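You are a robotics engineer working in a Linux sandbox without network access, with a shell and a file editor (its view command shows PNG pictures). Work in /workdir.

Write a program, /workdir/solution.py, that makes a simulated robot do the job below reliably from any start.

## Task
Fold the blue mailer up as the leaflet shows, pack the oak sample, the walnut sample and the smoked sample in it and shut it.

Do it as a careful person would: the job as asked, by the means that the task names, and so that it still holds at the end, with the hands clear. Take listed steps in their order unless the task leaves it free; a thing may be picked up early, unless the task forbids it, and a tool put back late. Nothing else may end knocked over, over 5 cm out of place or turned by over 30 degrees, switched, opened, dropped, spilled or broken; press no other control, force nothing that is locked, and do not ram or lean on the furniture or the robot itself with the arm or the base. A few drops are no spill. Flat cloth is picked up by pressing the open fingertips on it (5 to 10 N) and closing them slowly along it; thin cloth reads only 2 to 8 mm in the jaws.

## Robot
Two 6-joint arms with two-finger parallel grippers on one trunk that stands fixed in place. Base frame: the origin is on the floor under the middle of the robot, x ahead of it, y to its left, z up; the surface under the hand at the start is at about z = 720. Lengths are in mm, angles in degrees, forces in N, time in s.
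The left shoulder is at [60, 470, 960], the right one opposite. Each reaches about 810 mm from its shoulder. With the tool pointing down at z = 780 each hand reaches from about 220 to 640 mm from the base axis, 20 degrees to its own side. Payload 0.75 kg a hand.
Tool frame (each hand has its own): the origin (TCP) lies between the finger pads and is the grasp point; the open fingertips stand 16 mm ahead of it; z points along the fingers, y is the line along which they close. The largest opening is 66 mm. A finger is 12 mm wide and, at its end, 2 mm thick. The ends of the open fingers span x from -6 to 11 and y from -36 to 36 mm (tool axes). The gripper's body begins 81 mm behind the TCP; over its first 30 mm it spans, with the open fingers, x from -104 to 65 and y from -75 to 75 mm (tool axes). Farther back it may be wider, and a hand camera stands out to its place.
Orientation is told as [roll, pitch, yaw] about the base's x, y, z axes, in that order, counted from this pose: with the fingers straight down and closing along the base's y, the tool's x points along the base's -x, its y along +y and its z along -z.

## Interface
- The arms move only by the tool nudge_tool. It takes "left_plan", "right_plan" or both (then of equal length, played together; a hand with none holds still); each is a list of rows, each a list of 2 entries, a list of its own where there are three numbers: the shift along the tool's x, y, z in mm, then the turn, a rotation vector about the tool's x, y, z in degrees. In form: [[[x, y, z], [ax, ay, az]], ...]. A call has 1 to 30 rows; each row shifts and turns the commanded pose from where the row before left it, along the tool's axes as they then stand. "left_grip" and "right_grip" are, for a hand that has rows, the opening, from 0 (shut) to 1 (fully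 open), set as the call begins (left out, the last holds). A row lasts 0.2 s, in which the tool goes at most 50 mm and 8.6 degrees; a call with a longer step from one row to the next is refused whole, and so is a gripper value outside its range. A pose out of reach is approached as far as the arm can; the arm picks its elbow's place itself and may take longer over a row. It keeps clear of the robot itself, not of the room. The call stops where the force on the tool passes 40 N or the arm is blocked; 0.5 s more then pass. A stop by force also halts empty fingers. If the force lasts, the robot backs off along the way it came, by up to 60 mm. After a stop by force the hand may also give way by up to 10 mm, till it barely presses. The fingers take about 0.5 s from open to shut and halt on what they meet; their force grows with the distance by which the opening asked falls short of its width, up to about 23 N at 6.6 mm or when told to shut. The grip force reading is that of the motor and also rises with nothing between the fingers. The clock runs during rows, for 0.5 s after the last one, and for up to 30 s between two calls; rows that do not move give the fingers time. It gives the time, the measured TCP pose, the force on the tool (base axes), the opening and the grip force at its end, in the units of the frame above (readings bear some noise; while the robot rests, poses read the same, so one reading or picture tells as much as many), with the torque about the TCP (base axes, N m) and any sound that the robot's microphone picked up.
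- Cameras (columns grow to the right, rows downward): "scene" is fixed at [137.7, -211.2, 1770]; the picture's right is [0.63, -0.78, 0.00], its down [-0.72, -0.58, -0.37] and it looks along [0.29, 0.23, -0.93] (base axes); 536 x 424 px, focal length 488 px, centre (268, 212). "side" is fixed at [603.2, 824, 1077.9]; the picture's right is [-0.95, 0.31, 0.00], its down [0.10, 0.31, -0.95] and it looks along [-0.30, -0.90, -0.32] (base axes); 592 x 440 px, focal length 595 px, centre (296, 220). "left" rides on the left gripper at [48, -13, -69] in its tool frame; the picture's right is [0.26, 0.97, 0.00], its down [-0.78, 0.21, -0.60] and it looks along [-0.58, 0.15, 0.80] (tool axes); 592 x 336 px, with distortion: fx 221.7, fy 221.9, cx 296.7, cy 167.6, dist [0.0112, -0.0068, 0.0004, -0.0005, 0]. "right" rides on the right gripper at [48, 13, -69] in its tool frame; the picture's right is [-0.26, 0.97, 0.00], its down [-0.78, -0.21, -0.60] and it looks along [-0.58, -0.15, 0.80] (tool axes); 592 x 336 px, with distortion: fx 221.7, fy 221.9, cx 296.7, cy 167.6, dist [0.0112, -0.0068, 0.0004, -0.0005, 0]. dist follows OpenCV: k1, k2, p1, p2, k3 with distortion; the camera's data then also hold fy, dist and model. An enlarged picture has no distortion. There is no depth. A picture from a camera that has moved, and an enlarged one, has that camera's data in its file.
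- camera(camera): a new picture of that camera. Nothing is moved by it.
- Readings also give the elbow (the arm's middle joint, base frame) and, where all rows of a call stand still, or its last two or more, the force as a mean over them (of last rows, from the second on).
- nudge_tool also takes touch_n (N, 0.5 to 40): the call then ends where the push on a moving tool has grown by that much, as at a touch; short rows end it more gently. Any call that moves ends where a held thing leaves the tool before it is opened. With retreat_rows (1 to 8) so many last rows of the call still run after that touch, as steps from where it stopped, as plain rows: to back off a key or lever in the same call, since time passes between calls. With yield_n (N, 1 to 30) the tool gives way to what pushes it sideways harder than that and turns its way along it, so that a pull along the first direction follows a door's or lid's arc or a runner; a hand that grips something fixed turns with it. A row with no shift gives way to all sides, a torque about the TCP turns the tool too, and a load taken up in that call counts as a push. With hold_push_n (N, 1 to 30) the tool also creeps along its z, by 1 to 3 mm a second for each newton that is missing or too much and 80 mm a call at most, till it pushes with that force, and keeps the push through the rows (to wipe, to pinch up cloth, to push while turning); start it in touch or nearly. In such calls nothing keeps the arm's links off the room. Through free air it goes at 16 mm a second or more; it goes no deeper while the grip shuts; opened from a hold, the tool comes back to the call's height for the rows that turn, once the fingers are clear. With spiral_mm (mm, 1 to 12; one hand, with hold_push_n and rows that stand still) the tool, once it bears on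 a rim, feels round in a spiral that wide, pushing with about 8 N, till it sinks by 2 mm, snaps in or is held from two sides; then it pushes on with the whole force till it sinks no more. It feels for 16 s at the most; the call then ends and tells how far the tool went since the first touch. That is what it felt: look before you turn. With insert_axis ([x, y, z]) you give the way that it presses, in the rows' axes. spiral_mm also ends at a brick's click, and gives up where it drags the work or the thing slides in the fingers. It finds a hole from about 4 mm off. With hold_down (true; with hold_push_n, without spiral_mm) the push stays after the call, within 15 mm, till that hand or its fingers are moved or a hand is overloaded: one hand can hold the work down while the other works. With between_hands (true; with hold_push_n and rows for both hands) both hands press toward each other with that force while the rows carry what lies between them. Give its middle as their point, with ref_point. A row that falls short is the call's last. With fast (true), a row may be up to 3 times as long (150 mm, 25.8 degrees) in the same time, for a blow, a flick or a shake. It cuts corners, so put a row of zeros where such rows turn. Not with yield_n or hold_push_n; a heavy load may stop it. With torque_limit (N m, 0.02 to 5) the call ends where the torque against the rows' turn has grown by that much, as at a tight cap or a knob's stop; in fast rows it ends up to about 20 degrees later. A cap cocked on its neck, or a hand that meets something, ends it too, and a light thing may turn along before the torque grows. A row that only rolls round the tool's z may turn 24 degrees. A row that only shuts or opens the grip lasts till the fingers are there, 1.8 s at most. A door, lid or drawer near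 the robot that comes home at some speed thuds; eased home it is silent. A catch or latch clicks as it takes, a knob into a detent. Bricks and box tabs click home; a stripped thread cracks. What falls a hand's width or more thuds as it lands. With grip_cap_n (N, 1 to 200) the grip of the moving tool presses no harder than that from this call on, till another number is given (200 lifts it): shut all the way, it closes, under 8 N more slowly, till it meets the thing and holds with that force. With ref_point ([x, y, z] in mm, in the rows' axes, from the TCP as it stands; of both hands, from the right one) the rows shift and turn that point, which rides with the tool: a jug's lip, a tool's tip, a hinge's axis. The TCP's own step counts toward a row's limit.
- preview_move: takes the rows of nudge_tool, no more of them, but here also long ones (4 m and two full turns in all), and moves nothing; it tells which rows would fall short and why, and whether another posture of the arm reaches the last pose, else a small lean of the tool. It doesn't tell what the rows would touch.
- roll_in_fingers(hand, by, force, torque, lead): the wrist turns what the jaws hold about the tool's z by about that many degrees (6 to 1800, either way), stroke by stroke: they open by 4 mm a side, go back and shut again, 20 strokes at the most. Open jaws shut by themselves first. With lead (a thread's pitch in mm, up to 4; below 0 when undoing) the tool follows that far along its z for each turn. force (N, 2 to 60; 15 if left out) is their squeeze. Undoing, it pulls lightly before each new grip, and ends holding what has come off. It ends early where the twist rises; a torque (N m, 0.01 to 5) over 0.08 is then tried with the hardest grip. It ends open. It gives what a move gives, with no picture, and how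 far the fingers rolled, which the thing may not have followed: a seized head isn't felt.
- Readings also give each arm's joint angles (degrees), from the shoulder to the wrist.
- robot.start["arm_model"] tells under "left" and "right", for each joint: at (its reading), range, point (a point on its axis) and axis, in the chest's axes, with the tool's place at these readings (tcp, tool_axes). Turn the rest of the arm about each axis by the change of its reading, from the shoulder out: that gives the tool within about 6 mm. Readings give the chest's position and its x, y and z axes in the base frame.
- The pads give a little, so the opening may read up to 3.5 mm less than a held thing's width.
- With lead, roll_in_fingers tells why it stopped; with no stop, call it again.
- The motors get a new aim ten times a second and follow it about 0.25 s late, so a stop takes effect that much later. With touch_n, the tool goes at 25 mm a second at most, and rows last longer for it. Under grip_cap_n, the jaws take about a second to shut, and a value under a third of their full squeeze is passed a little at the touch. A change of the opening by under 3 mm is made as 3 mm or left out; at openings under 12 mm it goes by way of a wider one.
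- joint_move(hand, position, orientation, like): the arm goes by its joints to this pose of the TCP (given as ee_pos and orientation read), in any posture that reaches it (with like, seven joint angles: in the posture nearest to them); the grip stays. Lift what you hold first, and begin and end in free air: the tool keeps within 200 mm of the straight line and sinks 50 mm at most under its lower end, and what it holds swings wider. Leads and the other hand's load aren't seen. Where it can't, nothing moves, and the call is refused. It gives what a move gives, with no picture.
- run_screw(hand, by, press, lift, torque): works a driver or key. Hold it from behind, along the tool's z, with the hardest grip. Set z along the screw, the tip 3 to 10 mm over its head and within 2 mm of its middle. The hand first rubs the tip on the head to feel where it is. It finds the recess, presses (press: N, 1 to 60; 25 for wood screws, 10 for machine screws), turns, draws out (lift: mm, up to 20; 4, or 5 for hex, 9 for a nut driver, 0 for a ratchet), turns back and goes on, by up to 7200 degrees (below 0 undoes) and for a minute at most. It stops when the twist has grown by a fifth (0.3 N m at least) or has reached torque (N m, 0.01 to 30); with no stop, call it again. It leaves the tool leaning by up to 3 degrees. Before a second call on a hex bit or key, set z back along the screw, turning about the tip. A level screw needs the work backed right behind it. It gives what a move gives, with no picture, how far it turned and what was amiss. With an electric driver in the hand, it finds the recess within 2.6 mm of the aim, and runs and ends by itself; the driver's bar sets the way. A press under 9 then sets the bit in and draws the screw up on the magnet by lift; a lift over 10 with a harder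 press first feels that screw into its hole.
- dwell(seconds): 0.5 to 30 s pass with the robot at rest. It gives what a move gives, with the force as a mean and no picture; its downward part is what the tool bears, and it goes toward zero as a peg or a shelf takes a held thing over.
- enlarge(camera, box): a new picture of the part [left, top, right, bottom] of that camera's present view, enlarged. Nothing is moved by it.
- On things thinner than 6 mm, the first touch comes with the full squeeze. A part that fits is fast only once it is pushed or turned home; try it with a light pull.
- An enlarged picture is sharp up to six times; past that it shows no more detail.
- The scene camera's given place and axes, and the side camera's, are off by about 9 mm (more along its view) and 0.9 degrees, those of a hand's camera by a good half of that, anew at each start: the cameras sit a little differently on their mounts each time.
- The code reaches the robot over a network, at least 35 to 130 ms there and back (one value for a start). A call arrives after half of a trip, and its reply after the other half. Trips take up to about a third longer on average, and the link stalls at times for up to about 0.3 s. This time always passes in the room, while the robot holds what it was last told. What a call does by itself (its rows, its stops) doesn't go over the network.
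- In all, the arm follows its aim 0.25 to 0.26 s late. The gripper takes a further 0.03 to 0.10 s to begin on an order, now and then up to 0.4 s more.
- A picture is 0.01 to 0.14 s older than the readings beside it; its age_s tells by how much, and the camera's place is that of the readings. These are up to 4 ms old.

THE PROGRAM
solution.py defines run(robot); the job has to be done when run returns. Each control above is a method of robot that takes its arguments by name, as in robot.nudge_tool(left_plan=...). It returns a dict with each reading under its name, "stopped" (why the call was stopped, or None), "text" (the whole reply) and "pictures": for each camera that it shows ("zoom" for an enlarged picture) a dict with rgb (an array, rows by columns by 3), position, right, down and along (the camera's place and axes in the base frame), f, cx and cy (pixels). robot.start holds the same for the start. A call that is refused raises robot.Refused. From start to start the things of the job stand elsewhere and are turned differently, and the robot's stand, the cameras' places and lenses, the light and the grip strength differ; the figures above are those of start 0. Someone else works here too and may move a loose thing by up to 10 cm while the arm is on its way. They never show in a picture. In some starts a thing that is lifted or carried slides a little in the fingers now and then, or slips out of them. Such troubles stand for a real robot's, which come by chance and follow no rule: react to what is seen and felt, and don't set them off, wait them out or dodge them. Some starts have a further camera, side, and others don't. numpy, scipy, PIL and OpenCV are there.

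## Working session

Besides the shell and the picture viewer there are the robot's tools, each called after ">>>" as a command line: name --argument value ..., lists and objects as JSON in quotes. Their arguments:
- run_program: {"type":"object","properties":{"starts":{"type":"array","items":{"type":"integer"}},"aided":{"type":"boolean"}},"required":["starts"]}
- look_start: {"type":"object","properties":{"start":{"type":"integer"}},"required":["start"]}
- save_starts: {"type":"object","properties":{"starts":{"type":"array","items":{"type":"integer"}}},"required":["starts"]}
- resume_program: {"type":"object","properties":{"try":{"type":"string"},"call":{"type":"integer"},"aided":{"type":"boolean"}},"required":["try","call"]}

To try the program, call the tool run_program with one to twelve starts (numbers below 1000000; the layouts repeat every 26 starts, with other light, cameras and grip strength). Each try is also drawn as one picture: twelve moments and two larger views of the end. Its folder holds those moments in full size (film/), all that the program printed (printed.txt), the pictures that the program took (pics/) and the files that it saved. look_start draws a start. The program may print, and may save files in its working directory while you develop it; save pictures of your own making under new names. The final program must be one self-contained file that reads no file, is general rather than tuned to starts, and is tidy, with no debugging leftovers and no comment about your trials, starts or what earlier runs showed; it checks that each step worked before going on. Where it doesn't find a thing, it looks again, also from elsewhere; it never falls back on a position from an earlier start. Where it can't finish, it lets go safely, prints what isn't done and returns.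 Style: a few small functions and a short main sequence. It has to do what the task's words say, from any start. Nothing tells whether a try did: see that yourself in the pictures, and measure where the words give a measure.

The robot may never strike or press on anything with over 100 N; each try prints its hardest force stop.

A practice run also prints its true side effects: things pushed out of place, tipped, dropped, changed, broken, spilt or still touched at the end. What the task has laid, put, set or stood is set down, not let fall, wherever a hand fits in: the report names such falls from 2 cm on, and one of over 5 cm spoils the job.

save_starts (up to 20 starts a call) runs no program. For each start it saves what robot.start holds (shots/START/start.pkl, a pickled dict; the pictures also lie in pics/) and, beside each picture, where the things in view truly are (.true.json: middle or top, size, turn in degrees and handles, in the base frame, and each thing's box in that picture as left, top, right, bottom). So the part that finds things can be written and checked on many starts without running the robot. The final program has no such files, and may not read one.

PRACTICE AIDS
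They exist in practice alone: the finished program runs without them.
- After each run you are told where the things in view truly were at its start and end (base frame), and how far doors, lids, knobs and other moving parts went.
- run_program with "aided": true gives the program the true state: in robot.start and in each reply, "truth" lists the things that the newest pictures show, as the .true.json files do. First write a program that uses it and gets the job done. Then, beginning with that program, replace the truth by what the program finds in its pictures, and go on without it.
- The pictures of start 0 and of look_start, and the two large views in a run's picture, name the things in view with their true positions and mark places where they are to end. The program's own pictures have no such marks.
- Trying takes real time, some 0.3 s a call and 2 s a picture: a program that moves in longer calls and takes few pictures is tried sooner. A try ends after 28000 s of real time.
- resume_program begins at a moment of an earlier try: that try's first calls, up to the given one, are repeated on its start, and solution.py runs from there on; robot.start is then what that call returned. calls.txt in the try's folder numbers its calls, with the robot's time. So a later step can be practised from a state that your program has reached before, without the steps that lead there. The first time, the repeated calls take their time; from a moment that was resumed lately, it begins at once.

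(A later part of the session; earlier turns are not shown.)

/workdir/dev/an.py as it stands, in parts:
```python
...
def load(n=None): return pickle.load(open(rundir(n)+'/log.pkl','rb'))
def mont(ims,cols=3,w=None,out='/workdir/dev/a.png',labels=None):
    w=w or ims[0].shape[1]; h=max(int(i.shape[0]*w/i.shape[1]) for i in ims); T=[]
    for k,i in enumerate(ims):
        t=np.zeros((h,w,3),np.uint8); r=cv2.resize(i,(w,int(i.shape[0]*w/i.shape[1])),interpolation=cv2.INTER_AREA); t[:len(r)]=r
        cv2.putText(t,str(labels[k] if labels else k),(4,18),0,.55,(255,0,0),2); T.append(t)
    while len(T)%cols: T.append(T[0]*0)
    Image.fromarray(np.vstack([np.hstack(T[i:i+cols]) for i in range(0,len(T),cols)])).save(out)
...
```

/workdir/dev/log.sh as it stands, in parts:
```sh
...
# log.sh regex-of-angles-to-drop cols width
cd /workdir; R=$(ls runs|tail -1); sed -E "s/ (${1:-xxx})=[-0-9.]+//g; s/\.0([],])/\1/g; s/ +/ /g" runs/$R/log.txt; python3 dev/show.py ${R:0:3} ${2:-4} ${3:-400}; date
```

```bash
cd /workdir; for r in 030 031 034 036; do echo == $r; sed -E "s/\.0([],])/\1/g; s/ +/ /g" runs/${r}_start25/log.txt | cut -c1-170 | head -42; done
```

```text
== 030
#143 at bw=38.8 fw=130.2 lfe=-0.8 liw=0.6 lwt=-0.6 rfe=-0.8 [[386, -8, 722], -85, 0]
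 right at [21.4 -0.8 39.4] err [ 2.2 -0. -2.6] F [ 7. -9.6 5.1]
#145 at bw=38.8 fw=135.4 lfe=-1.1 liw=0.6 lwt=-0.6 rfe=-1.2 [[386, -8, 722], -85, 0]
 right at [21.4 1.9 36.6] err [ 2.2 -0.8 -2. ] F [ 6.3 -8.4 11.3]
#147 at bw=38.8 fw=140.1 lfe=-6.5 liw=0.6 lwt=-0.6 rfe=-6.5 [[386, -8, 721], -85, 0]
 right at [21.1 4.4 33.6] err [ 1.9 -1.5 -1.2] F [ 7.9 -9.1 14.9]
#149 at bw=38.8 fw=145.0 lfe=-17.3 liw=0.6 lwt=-0.6 rfe=-17.3 [[386, -8, 721], -85, 0]
 right at [21.5 6.5 31.1] err [ 2.2 -2.1 0.4] F [ 2.5 -4.3 19.9]
#151 at bw=38.8 fw=149.4 lfe=-28.0 liw=0.6 lwt=-0.6 rfe=-28.0 [[386, -8, 721], -85, 0]
 right at [21.5 6.5 31.1] err [ 2.2 -2.1 0.4] F [ 2.5 -4.3 19.9]
#153 held bw=38.8 fw=154.4 lfe=-50.0 liw=0.6 lwt=-0.6 rfe=-50.0 [[386, -8, 721], -85, 0]
#156 rel fw=91.2 lfe=-22.6 liw=0.6 lwt=-0.6 rfe=-22.6 [[386, -8, 722], -85, 0]
#164 rel lfe=-22.6 liw=0.5 lwt=-0.5 lid=1.2 rlw=8.6 [[386, -8, 721], -85, 0]
#166 under bw=67.8 lfe=-22.6 liw=0.5 lwt=-0.5 lid=1.2 rlw=8.6 box [[386, -8, 721], -85, 0]
#168 132 lfe=-22.6 liw=0.5 lwt=-0.5 lid=3.7 rfe=-22.6 rlw=9.4 box [[386, -8, 722], -85, 0]
#170 slid bw=135.6 fw=91.2 lbe=-1.6 liw=0.5 lwt=-0.5 lid=1.1 rbe=-1.6 rfe=-22.6 rlw=8.4 box [[386, -8, 721], -85, 0]
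 right at [52.6 12.6 32.1] err [-3.5 1.8 4.9] F [-8.5 11.4 10.8]
#172 at bw=144.5 fw=91.1 lbe=-17.2 liw=0.5 lwt=-0.5 lid=1.1 rbe=-17.2 rfe=-22.6 rlw=8.4 [[385, -8, 721], -85, 0]
 right at [52.6 12.6 32.1] err [-3.5 1.8 4.9] F [-8.5 11.4 10.8]
#174 held bw=145.9 fw=91.1 lbe=-22.0 liw=0.5 lwt=-0.5 lid=1.1 rbe=-22.0 rfe=-22.6 rlw=8.4 box [[385, -8, 721], -85, 0]
#179 rel lbe=-8.4 lfe=-22.6 liw=0.5 lwt=-0.4 rbe=-8.4 rlw=8.5 box [[383, -9, 722], -86, 0]
#186 held bw=71.2 fw=81.9 lbe=-8.4 lfe=-22.6 liw=0.5 lwt=-0.5 rbe=-8.4 rfe=155.2 row=-0.5 [[383, -9, 722], -86, 0]
#189 rel lbe=-8.4 lfe=-22.6 liw=0.5 lwt=-0.5 rbe=-8.4 rfe=90.8 rlw=16.0 [[383, -9, 722], -86, 0]
#195 held bw=74.3 fw=81.8 lbe=-8.4 liw=0.5 lwt=-0.5 rbe=153.2 rfe=91.3 rlw=15.9 rwt=0.3 [[383, -9, 721], -86, 0]
#198 rel lbe=-8.4 lfe=-22.5 liw=0.5 lwt=-0.5 rbe=89.5 rfe=90.8 rlw=15.9 rwt=0.3 [[383, -9, 722], -86, 0]
#215 held bw=74.2 fw=78.4 lbe=-8.4 lfe=165.4 lwt=-0.3 rbe=89.4 rfe=90.7 riw=0.9 rwt=-0.8 [[393, -11, 722], -88, 0]
#218 rel lbe=-8.4 lfe=97.1 liw=0.3 lwt=-0.3 rbe=89.4 rfe=90.7 riw=0.9 rlw=15.9 rwt=-0.8 [[393, -11, 722], -88, 0]
#224 held bw=84.4 lbe=37.1 lfe=97.0 lwt=-0.3 rbe=89.4 rfe=90.7 riw=0.9 rwt=-0.8 [[393, -11, 722], -88, 0]
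#227 rel lbe=37.1 lfe=78.9 liw=0.3 lwt=-0.3 rbe=89.4 rfe=90.7 riw=0.9 rwt=-0.8 [[393, -11, 722], -88, 0]
#229 ears lbe=37.1 lfe=78.9 liw=0.3 lwt=-0.3 rbe=89.4 rfe=90.7 riw=0.9 rwt=-0.8 box [[393, -11, 722], -88, 0]
== 031
#236 held bw=73.6 lbe=151.9 lfe=86.7 lwt=-0.3 rbe=89.4 rfe=90.7 riw=0.9 rwt=-0.8 [[393, -11, 722], -88, 0]
#239 rel lbe=88.6 lfe=89.7 liw=0.3 lwt=-0.3 rbe=89.4 rfe=90.7 riw=0.9 rwt=-0.8 [[393, -11, 722], -88, 0]
#244 tapped lbe=88.6 lfe=89.7 llw=4.8 lid=7.7 rbe=89.4 rfe=90.7 riw=0.9 rlw=15.9 rwt=-0.8 [[393, -11, 722], -88, 0]
#247 rel lbe=88.6 liw=0.3 llw=1.5 lwt=-0.3 rbe=89.4 rfe=90.7 riw=1.0 rlw=15.9 row=-0.3 rwt=-0.7 [[393, -11, 722], -88, 0]
pinch 1.8
#259 pinched bw=83.7 fw=89.8 lbe=88.5 lfe=89.7 liw=0.3 llw=1.4 lwt=-0.3 lid=0.9 rfe=90.7 riw=0.5 box [[394, -9, 722], -88, 0]
landed [ 4. -0.8 1. ]
butted [-1.1 0.2 1.1] -1.1055359207724678
 left at [-47.7 -52.3 35.3] err [-0.7 -0.8 -0.7] F [ 3.7 1.4 15.4]
 right at [182.1 -16.3 10.2] err [-1. 0.7 1.3] F [11.4 -7.1 5. ]
 right at [152.7 -21.5 74.3] err [-14.1 -4.5 1.9] F [ 1.1 -0.4 -6.2]
#270 lift30 bw=83.7 fw=90.3 lbe=88.5 lfe=89.7 rbe=89.3 rfe=90.7 rlw=15.9 row=0.9 box [[394, -6, 722], -88, 0]
#273 rel bw=83.7 fw=90.3 lbe=88.5 lfe=89.7 lwt=-0.3 rbe=89.3 rfe=90.7 row=0.9 [[394, -6, 722], -88, 0]
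#278 up fw=90.2 lbe=88.5 lfe=89.7 lid=0.8 rfe=90.6 riw=5.5 rlw=15.9 row=86.8 rwt=6.1 box [[395, -5, 722], -87, 0]
#281 rel bw=83.7 fw=90.2 lbe=88.5 lfe=89.7 llw=1.3 lwt=-0.3 lid=0.8 riw=1.4 rlw=15.8 rwt=1.4 [[395, -5, 722], -87, 0]
#286 upright bw=83.6 fw=90.3 lbe=88.5 lfe=89.7 rbe=89.3 rfe=90.6 riw=4.1 rlw=15.8 row=86.9 rwt=4.6 [[396, -3, 722], -86, 0]
#288 p45 fw=90.3 lbe=88.5 lfe=89.7 lid=0.8 rbe=90.4 rfe=90.6 riw=12.7 rlw=15.8 row=90.4 rwt=34.8 box [[396, -3, 721], -86, 0]
#290 p75 fw=90.3 lbe=88.5 lfe=89.7 lid=0.8 rbe=90.4 rfe=90.6 riw=12.5 rlw=15.8 row=90.4 rwt=64.9 [[396, -3, 721], -86, 0]
#294 free bw=83.6 fw=90.3 llw=1.3 lid=0.8 rbe=90.2 rfe=90.6 riw=10.4 rlw=15.8 row=90.4 rwt=66.0 [[397, -1, 721], -86, 0]
#297 p120 bw=84.0 fw=90.3 llw=1.3 lid=0.8 rbe=89.5 rfe=90.6 riw=40.9 rlw=15.8 row=88.4 rwt=93.0 box [[397, -1, 721], -86, 0]
 right at [70.6 2.7 29.3] err [-0.5 2.9 0.1] F [ 6.1 -5.8 4.3]
#299 w40 bw=84.2 fw=90.3 lfe=89.7 llw=1.3 lid=0.7 rbe=89.5 rfe=89.5 riw=48.5 rlw=15.8 row=88.5 rwt=93.4 [[399, -3, 721], -86, 0]
 right at [76.2 2.4 23.9] err [-1.8 2.5 -1.3] F [-9.9 5.8 -2.9]
#301 w26 bw=85.3 fw=90.3 llw=1.3 lid=0.5 rbe=89.3 rfe=89.4 riw=63.5 rlw=15.8 row=89.1 rwt=96.4 [[399, -3, 721], -86, 0]
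 #302 stopped in row 2 (right hand): the held thing left the tool; the commanded pose is now the measured one
 right at [84.9 -0.8 22.4] err [ 0.9 -0.6 -2.9] F [-7.9 7.8 -3.9]
#304 w14 bw=85.1 fw=90.3 llw=1.3 lid=0.5 rbe=89.5 rfe=89.5 riw=107.0 rlw=15.8 row=89.7 rwt=70.5 [[399, -4, 721], -86, 0]
width 8.2
#307 shut bw=85.1 fw=90.3 llw=1.3 lid=0.5 rbe=89.5 rfe=89.5 riw=110.5 rlw=15.8 row=90.0 rwt=69.6 box [[400, -6, 722], -87, 0]
#310 open bw=84.5 fw=90.3 lfe=89.7 lid=0.4 rbe=89.2 rfe=89.3 riw=86.5 rlw=15.8 row=88.0 rwt=69.3 box [[400, -14, 721], -86, 0]
== 034
pinch 1.8
#337 lifted bw=88.6 fw=90.2 lbe=88.0 lfe=89.7 llw=1.3 lid=0.3 riw=97.2 rlw=15.8 row=89.6 rwt=82.1 [[394, -12, 732], -87, 1]
 left at [-181.9 -12.8 22.1] err [-1.6 -0.8 -0. ] F [-4.4 -5.5 3.8]
#343 under bw=88.6 fw=90.2 lbe=88.0 lfe=89.7 low=0.5 riw=97.2 rlw=15.8 row=89.6 rwt=82.1 [[397, -10, 737], -87, 1]
#345 9 bw=88.6 fw=90.2 lbe=88.0 lfe=89.7 liw=1.5 low=3.7 lwt=1.8 riw=97.2 rlw=15.8 row=89.6 rwt=82.1 [[398, -10, 737], -88, 1]
#348 down bw=88.6 fw=90.4 lbe=88.0 lfe=89.7 liw=3.9 llw=1.3 low=8.4 lwt=4.5 riw=97.2 row=89.6 rwt=82.1 [[398, -9, 722], -87, 0]
#350 45 bw=88.6 fw=90.3 lbe=88.0 lfe=89.7 liw=8.2 llw=1.3 low=38.4 lwt=9.1 riw=97.2 row=89.6 rwt=82.1 [[398, -9, 722], -87, 0]
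#352 up fw=90.3 lfe=90.0 liw=6.3 llw=1.3 low=90.4 lwt=7.7 lid=0.3 riw=97.2 row=89.6 rwt=82.1 [[398, -9, 722], -87, 0]
#355 rel bw=88.6 fw=90.3 lbe=88.6 lfe=90.0 liw=1.4 lwt=1.4 lid=0.3 riw=97.2 rlw=15.8 row=89.6 rwt=82.1 [[398, -9, 722], -87, 0]
#360 p75 fw=90.2 lbe=90.0 lfe=90.1 liw=15.9 llw=1.2 low=90.4 lwt=61.6 riw=97.2 row=89.6 rwt=82.1 [[401, -12, 721], -89, 0]
#365 p120 bw=88.7 fw=90.3 lbe=90.0 lfe=90.1 liw=31.6 llw=1.2 low=90.4 lwt=99.5 rlw=15.8 rwt=82.1 [[401, -13, 721], -89, 0]
 #368 stopped in row 2 (left hand): the held thing left the tool; the commanded pose is now the measured one
#370 w22 bw=88.7 fw=90.3 lbe=89.8 lfe=90.0 liw=58.2 llw=1.2 low=90.3 lwt=99.0 riw=97.2 rlw=15.8 [[401, -8, 721], -88, 0]
width 17.2
#373 shut bw=88.7 fw=90.3 lbe=89.4 lfe=89.4 liw=72.9 llw=1.2 low=89.0 lwt=90.8 rlw=15.8 rwt=82.1 [[401, -9, 723], -88, 1]
width 18.0
 left at [-81.9 2.5 23.1] err [3.1 2.7 9.9] F [-3. -3.6 14.3]
#376 slid bw=88.7 fw=90.3 lbe=89.4 lfe=89.4 liw=73.1 llw=1.2 low=89.0 lwt=90.6 riw=97.2 rlw=15.8 [[402, -7, 721], -88, 0]
#381 open bw=88.8 fw=90.3 lbe=89.2 lfe=89.3 liw=59.5 llw=1.2 low=87.2 lwt=81.2 riw=97.2 rlw=15.8 box [[396, 16, 754], -89, 22]
#389 pressed bw=88.8 fw=90.2 lbe=89.5 lfe=89.5 liw=107.7 llw=1.2 low=89.9 lwt=72.4 riw=97.2 rlw=15.8 [[383, 30, 728], -88, 3]
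#392 off bw=88.8 fw=90.2 lbe=89.5 lfe=89.5 liw=107.1 llw=1.2 low=89.9 lwt=73.1 rlw=15.8 rwt=82.1 [[395, 17, 790], -88, 2]
== 036
#367 w48 bw=88.7 fw=90.3 liw=26.6 llw=1.2 low=90.3 lwt=98.8 riw=97.2 rlw=15.8 row=89.6 rwt=82.1 [[401, -7, 721], -89, 0]
#369 w38 bw=88.7 fw=90.3 liw=44.3 llw=1.2 low=90.2 lwt=99.0 riw=97.2 rlw=15.8 row=89.6 rwt=82.1 [[404, -14, 721], -89, 0]
#371 w28 bw=88.7 fw=90.3 liw=60.6 llw=1.2 low=89.0 lwt=97.4 riw=97.2 rlw=15.8 row=89.6 rwt=82.1 [[404, -10, 721], -89, 0]
#373 w20 bw=88.7 fw=90.3 liw=72.5 llw=1.2 low=89.0 lwt=91.1 riw=97.2 rlw=15.8 row=89.6 rwt=82.1 [[404, -12, 721], -89, 0]
width 8.2
 left at [-80. 1.8 18.8] err [5. 2. 3.6] F [9.9 4.4 0.5]
#376 shut bw=88.8 fw=90.3 liw=109.5 llw=1.2 low=90.0 lwt=70.6 riw=97.2 rlw=15.8 row=89.6 rwt=82.1 [[406, -14, 722], -88, 1]
width 8.2
 #378 heard: click
 left at [-82.5 0.3 4.3] err [ 2.5 0.5 -0.9] F [-1.1 -1.2 12.6]
#379 slid bw=89.1 fw=90.3 liw=96.6 llw=1.2 low=89.6 lwt=83.8 riw=97.2 rlw=15.8 row=89.6 rwt=82.1 [[406, -11, 721], -87, 0]
#384 open bw=89.4 fw=90.2 liw=95.9 llw=1.2 low=89.6 lwt=83.4 rfe=89.5 rlw=15.8 rwt=82.1 box [[409, -16, 721], -87, 0]
#392 pressed bw=89.4 fw=90.2 liw=84.3 llw=1.2 low=89.7 lwt=95.1 riw=97.2 rlw=15.8 rwt=82.1 [[409, -16, 721], -87, 0]
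#395 off bw=89.4 fw=90.2 liw=84.4 llw=1.2 low=89.6 lwt=95.0 rfe=89.5 rlw=15.8 rwt=82.1 [[409, -16, 722], -86, 0]
#398 tray fw=90.2 liw=84.4 llw=1.2 low=89.6 lwt=95.0 riw=97.2 rlw=15.8 row=89.6 rwt=82.1 box [[409, -16, 722], -86, 0]
```

```bash
cd /workdir; ls shots/0 shots/0/pics; python3 - <<'EOF'
import sys,json,glob; sys.path.insert(0,'dev')
from an import *
import collections
c=collections.Counter()
for k in range(26):
    t=json.load(open(glob.glob(f'shots/{k}/pics/*scene.true.json')[0]))
    t=t if isinstance(t,list) else t.get('things',t)
    for e in t: 
        if 'mailer' not in e['name']: c[e['name']]+=1
print(c)
mont([np.array(Image.open(glob.glob(f'shots/{k}/pics/*scene.png')[0]).convert('RGB')) for k in (1,2,3,5,9,12,16,19,23)],3,536,labels=[1,2,3,5,9,12,16,19,23])
EOF
```

```text
shots/0:
pics
start.pkl

shots/0/pics:
000_left.json
000_left.png
000_left.true.json
000_right.json
000_right.png
000_right.true.json
000_scene.json
000_scene.png
000_scene.true.json
000_side.json
000_side.png
000_side.true.json
Counter({'oak sample': 26, 'walnut sample': 26, 'smoked sample': 26, 'six-sided core': 5, 'steel collar': 5, 'brass wing nut': 4})
```

View /workdir/dev/a.png

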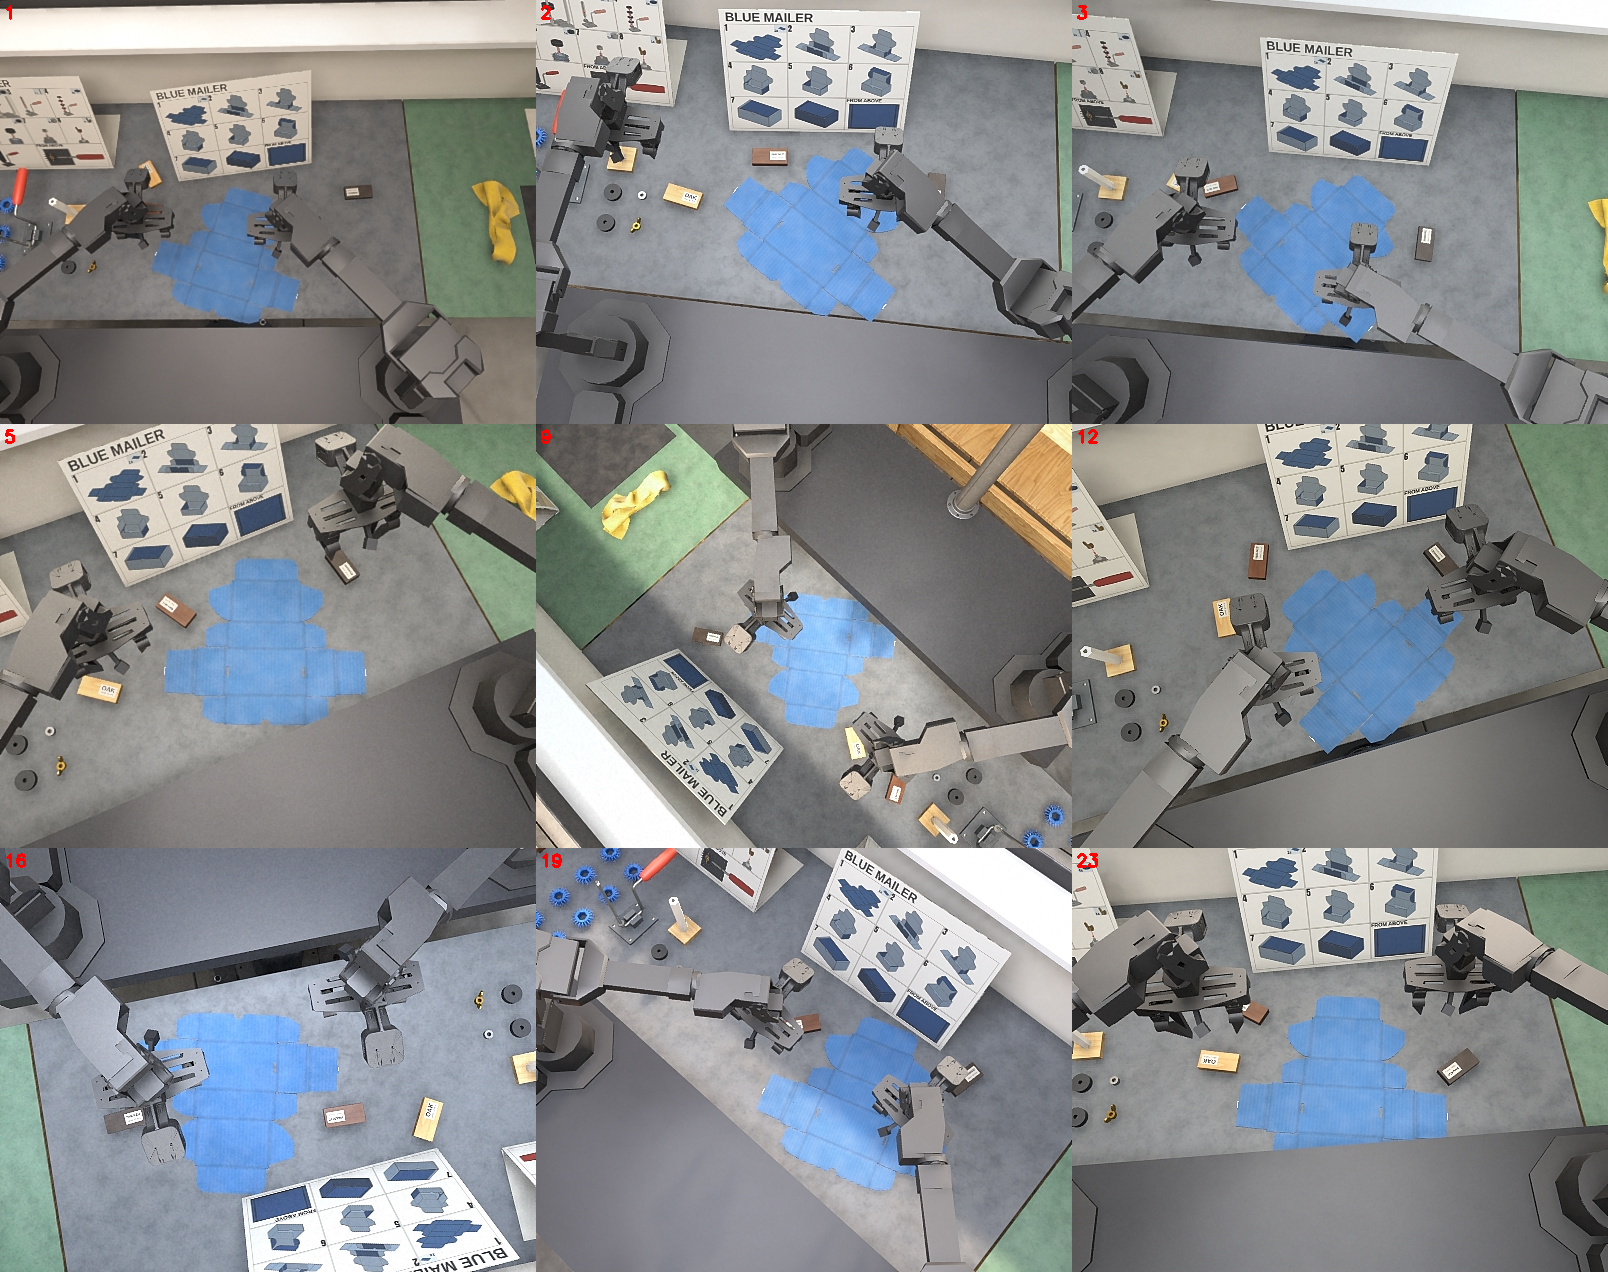

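```bash
cd /workdir; cat dev/base.py; sed -n 1,12p dev/lay.py; python3 - <<'EOF'
import sys,json,glob,pickle; sys.path.insert(0,'dev')
from an import *
T=lambda k,c: json.load(open(f'shots/{k}/pics/000_{c}.true.json'))
print(T(3,'scene')[:3] if isinstance(T(3,'scene'),list) else T(3,'scene').keys())
ims=[]
for k in range(26):
    st=pickle.load(open(f'shots/{k}/start.pkl','rb')); p=st['pictures']['scene']; 
    al={}
    for c in st['pictures']:
        for e in T(k,c): al[e['name']]=e
    o=[(n[:5],e.get('centre'),e.get('size')) for n,e in al.items() if 'core' in n]
    print(k,np.round(p['position']),round(p['f']),o)
    for e in T(k,'scene'):
        if 'sample' in e['name'] and k%2==1:
            b=e['box']; cx,cy=int((b[0]+b[2])/2),int((b[1]+b[3])/2); ims.append(np.pad(p['rgb'],((40,40),(40,40),(0,0)))[cy+10:cy+70,cx+10:cx+70])
mont(ims,9,170)
EOF
```

```text
import numpy as np, pickle, time, cv2
from scipy.spatial.transform import Rotation as Rot, Slerp
R0=np.diag([-1.,1,-1])
def rotv(v): return Rot.from_rotvec(np.radians(v)).as_matrix()
def rvec(R): return np.degrees(Rot.from_matrix(R).as_rotvec())
def ori(rpy): return Rot.from_euler('xyz',rpy,degrees=True).as_matrix()@R0
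def unit(v): v=np.asarray(v,float); return v/np.linalg.norm(v)
def frame(z,x):
    z=unit(z); x=unit(np.asarray(x,float)-z*(z@np.asarray(x,float))); return np.column_stack([x,np.cross(z,x),z])
class Rig:
    def __init__(s,robot):
        s.robot=robot; s.last=robot.start; s.cmd={h:s.read(h) for h in('left','right')}; s.log=[]; s.out=open('log.txt','w')
    def say(s,*a):
        with np.printoptions(precision=1,suppress=True,linewidth=200): print(*a,file=s.out,flush=True)
    def read(s,h): return np.array(s.last[h+'_ee_pos'],float),ori(s.last[h+'_orientation'])
    def go(s,step=25,turn=6,hold=0,grip={},n=None,kw={},**tg):
        """tg: hand -> (p,R) or list of them"""
        tg={h:(t if isinstance(t,list) else [t]) for h,t in tg.items()}
        rows={h:[] for h in tg}; cur={h:s.cmd[h] for h in tg}
        for k in range(len(next(iter(tg.values())))):
            m=n or max(1,*[int(np.ceil(max(np.linalg.norm(tg[h][k][0]-cur[h][0])/step,np.linalg.norm(rvec(cur[h][1].T@tg[h][k][1]))/turn))) for h in tg])
            for h in tg:
                p0,Ra=cur[h]; p1,Rb=tg[h][k]; w=rvec(Ra.T@Rb)/m; d=(np.array(p1)-p0)/m
                for i in range(m):
                    rows[h].append([list((Ra@rotv(w*i)).T@d),list(w)])
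                cur[h]=(np.array(p1,float),Rb)
        for h in tg: rows[h]+=[[[0,0,0],[0,0,0]]]*hold
        N=len(next(iter(rows.values())))
        for i in range(0,N,30):
            a={h+'_plan':rows[h][i:i+30] for h in tg}; a.update({h+'_grip':g for h,g in grip.items()})
            s.last=s.robot.nudge_tool(**a,**kw)
            if s.last['stopped']:
                s.say('STOP',s.last['stopped'])
                for h in tg: cur[h]=s.read(h)
                break
        s.cmd.update(cur)
        s.log.append(dict(kind='move',cmd=dict(s.cmd),r={k:v for k,v in s.last.items() if k not in('pictures',)}))
        return s.last
    def pic(s,cam,box=None,tag=''):
        r=s.robot.camera(camera=cam) if box is None else s.robot.enlarge(camera=cam,box=[float(x) for x in box])
        p=next(iter(r['pictures'].values()))
        s.log.append(dict(kind='pic',cam=cam,box=box,tag=tag,pic=p,truth=r.get('truth'),cmd=dict(s.cmd),r={k:v for k,v in s.last.items() if k not in('pictures',)}))
        s.truth=r.get('truth')
        return p
    def save(s): pickle.dump(dict(start=s.robot.start,log=s.log),open('log.pkl','wb'))
def truebox(truth):
    m=[t for t in truth if t['name']=='blue mailer'][0]; a=np.radians(m['yaw'])
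    return np.array([m['centre'][0],m['centre'][1],720.]),np.array([[np.cos(a),-np.sin(a),0],[np.sin(a),np.cos(a),0],[0,0,1]])
def proj(c,P):
    d=np.asarray(P,float)-np.array(c['position']); x=d@np.array(c['right']); y=d@np.array(c['down']); z=d@np.array(c['along'])
    return np.stack([c['cx']+c['f']*x/z,c['cy']+c.get('fy',c['f'])*y/z],-1)
def zoombox(c,P,half):
    q=proj(c,P); d=(np.asarray(P)-c['position'])@c['along']; h=half*c['f']/d; H,W=c['rgb'].shape[:2]
    w=h*W/H
    x=np.clip(q[0],w,W-w); y=np.clip(q[1],h,H-h)
    return [x-w,y-h,x+w,y+h]
import sys,json,glob,pickle; sys.path.insert(0,'/workdir/dev')
import numpy as np
src=''.join(open(f).read() for f in sorted(glob.glob('/workdir/src/*.py'))); exec(src)
def truth(k):
    T={}
    for f in glob.glob('/workdir/shots/%d/**/*.true.json'%k,recursive=True):
        d=json.load(open(f)); d=d if isinstance(d,list) else d.get('things',d)
        for t in d: T[t['name']]=t
    return T
if __name__=='__main__':
  for k in range(26):
    st=pickle.load(open('/workdir/shots/%d/start.pkl'%k,'rb')); T=truth(k); m=T['blue mailer']; out='%2d M(%3d,%4d,%4d) ch%s'%(k,*m['centre'][:2],m['yaw'],np.round(st['chest position']).astype(int))
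dict_keys(['time_s', 'things'])Traceback (most recent call last):
  File "<stdin>", line 10, in <module>
TypeError: string indices must be integers, not 'str'
```

View /workdir/dev/a.png

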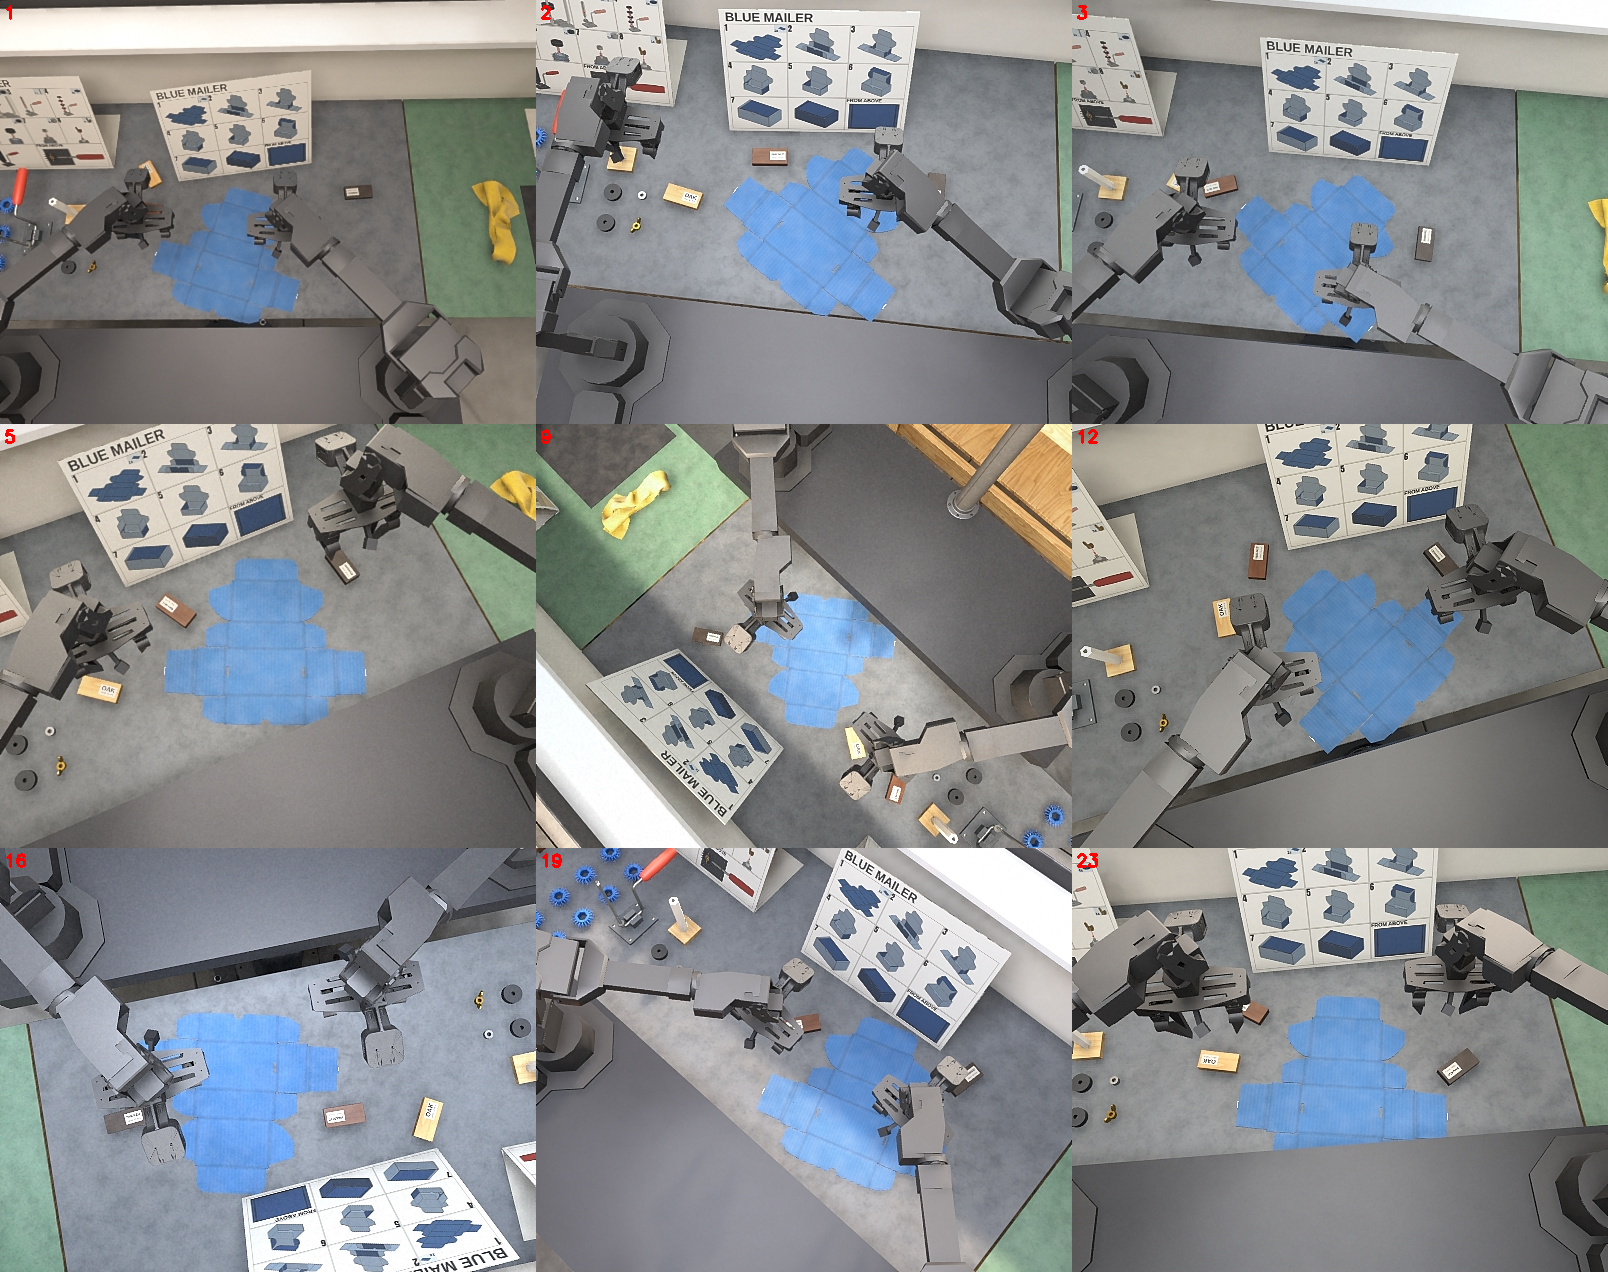

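```bash
cd /workdir; ls; wc -l src/*.py dev/*.py
```

```text
__pycache__
dev
pics
runs
shots
solution.py
src
start0
    80 src/a_geometry.py
   225 src/b_arms.py
    86 src/c_card.py
   174 src/d_vision.py
    84 src/e_eyes.py
    23 src/f_moves.py
    20 dev/an.py
    56 dev/base.py
   338 dev/common.py
    73 dev/dry.py
    16 dev/e1.py
    25 dev/e10.py
    20 dev/e11.py
    17 dev/e12.py
    29 dev/e13.py
    36 dev/e14.py
     7 dev/e15.py
    26 dev/e16.py
    19 dev/e17.py
     9 dev/e18.py
     8 dev/e19.py
    29 dev/e2.py
     9 dev/e20.py
     8 dev/e21.py
     7 dev/e22.py
    11 dev/e23.py
    12 dev/e24.py
     4 dev/e25.py
    21 dev/e3.py
    26 dev/e4.py
    28 dev/e5.py
    21 dev/e6.py
    26 dev/e7.py
    16 dev/e8.py
    13 dev/e9.py
    16 dev/geo.py
    49 dev/hook.py
    51 dev/kin.py
    27 dev/lay.py
    12 dev/mont.py
    52 dev/pnp.py
    39 dev/reach.py
    19 dev/rect.py
    12 dev/show.py
    14 dev/t1.py
    12 dev/tq.py
    20 dev/tq2.py
  1925 total
```

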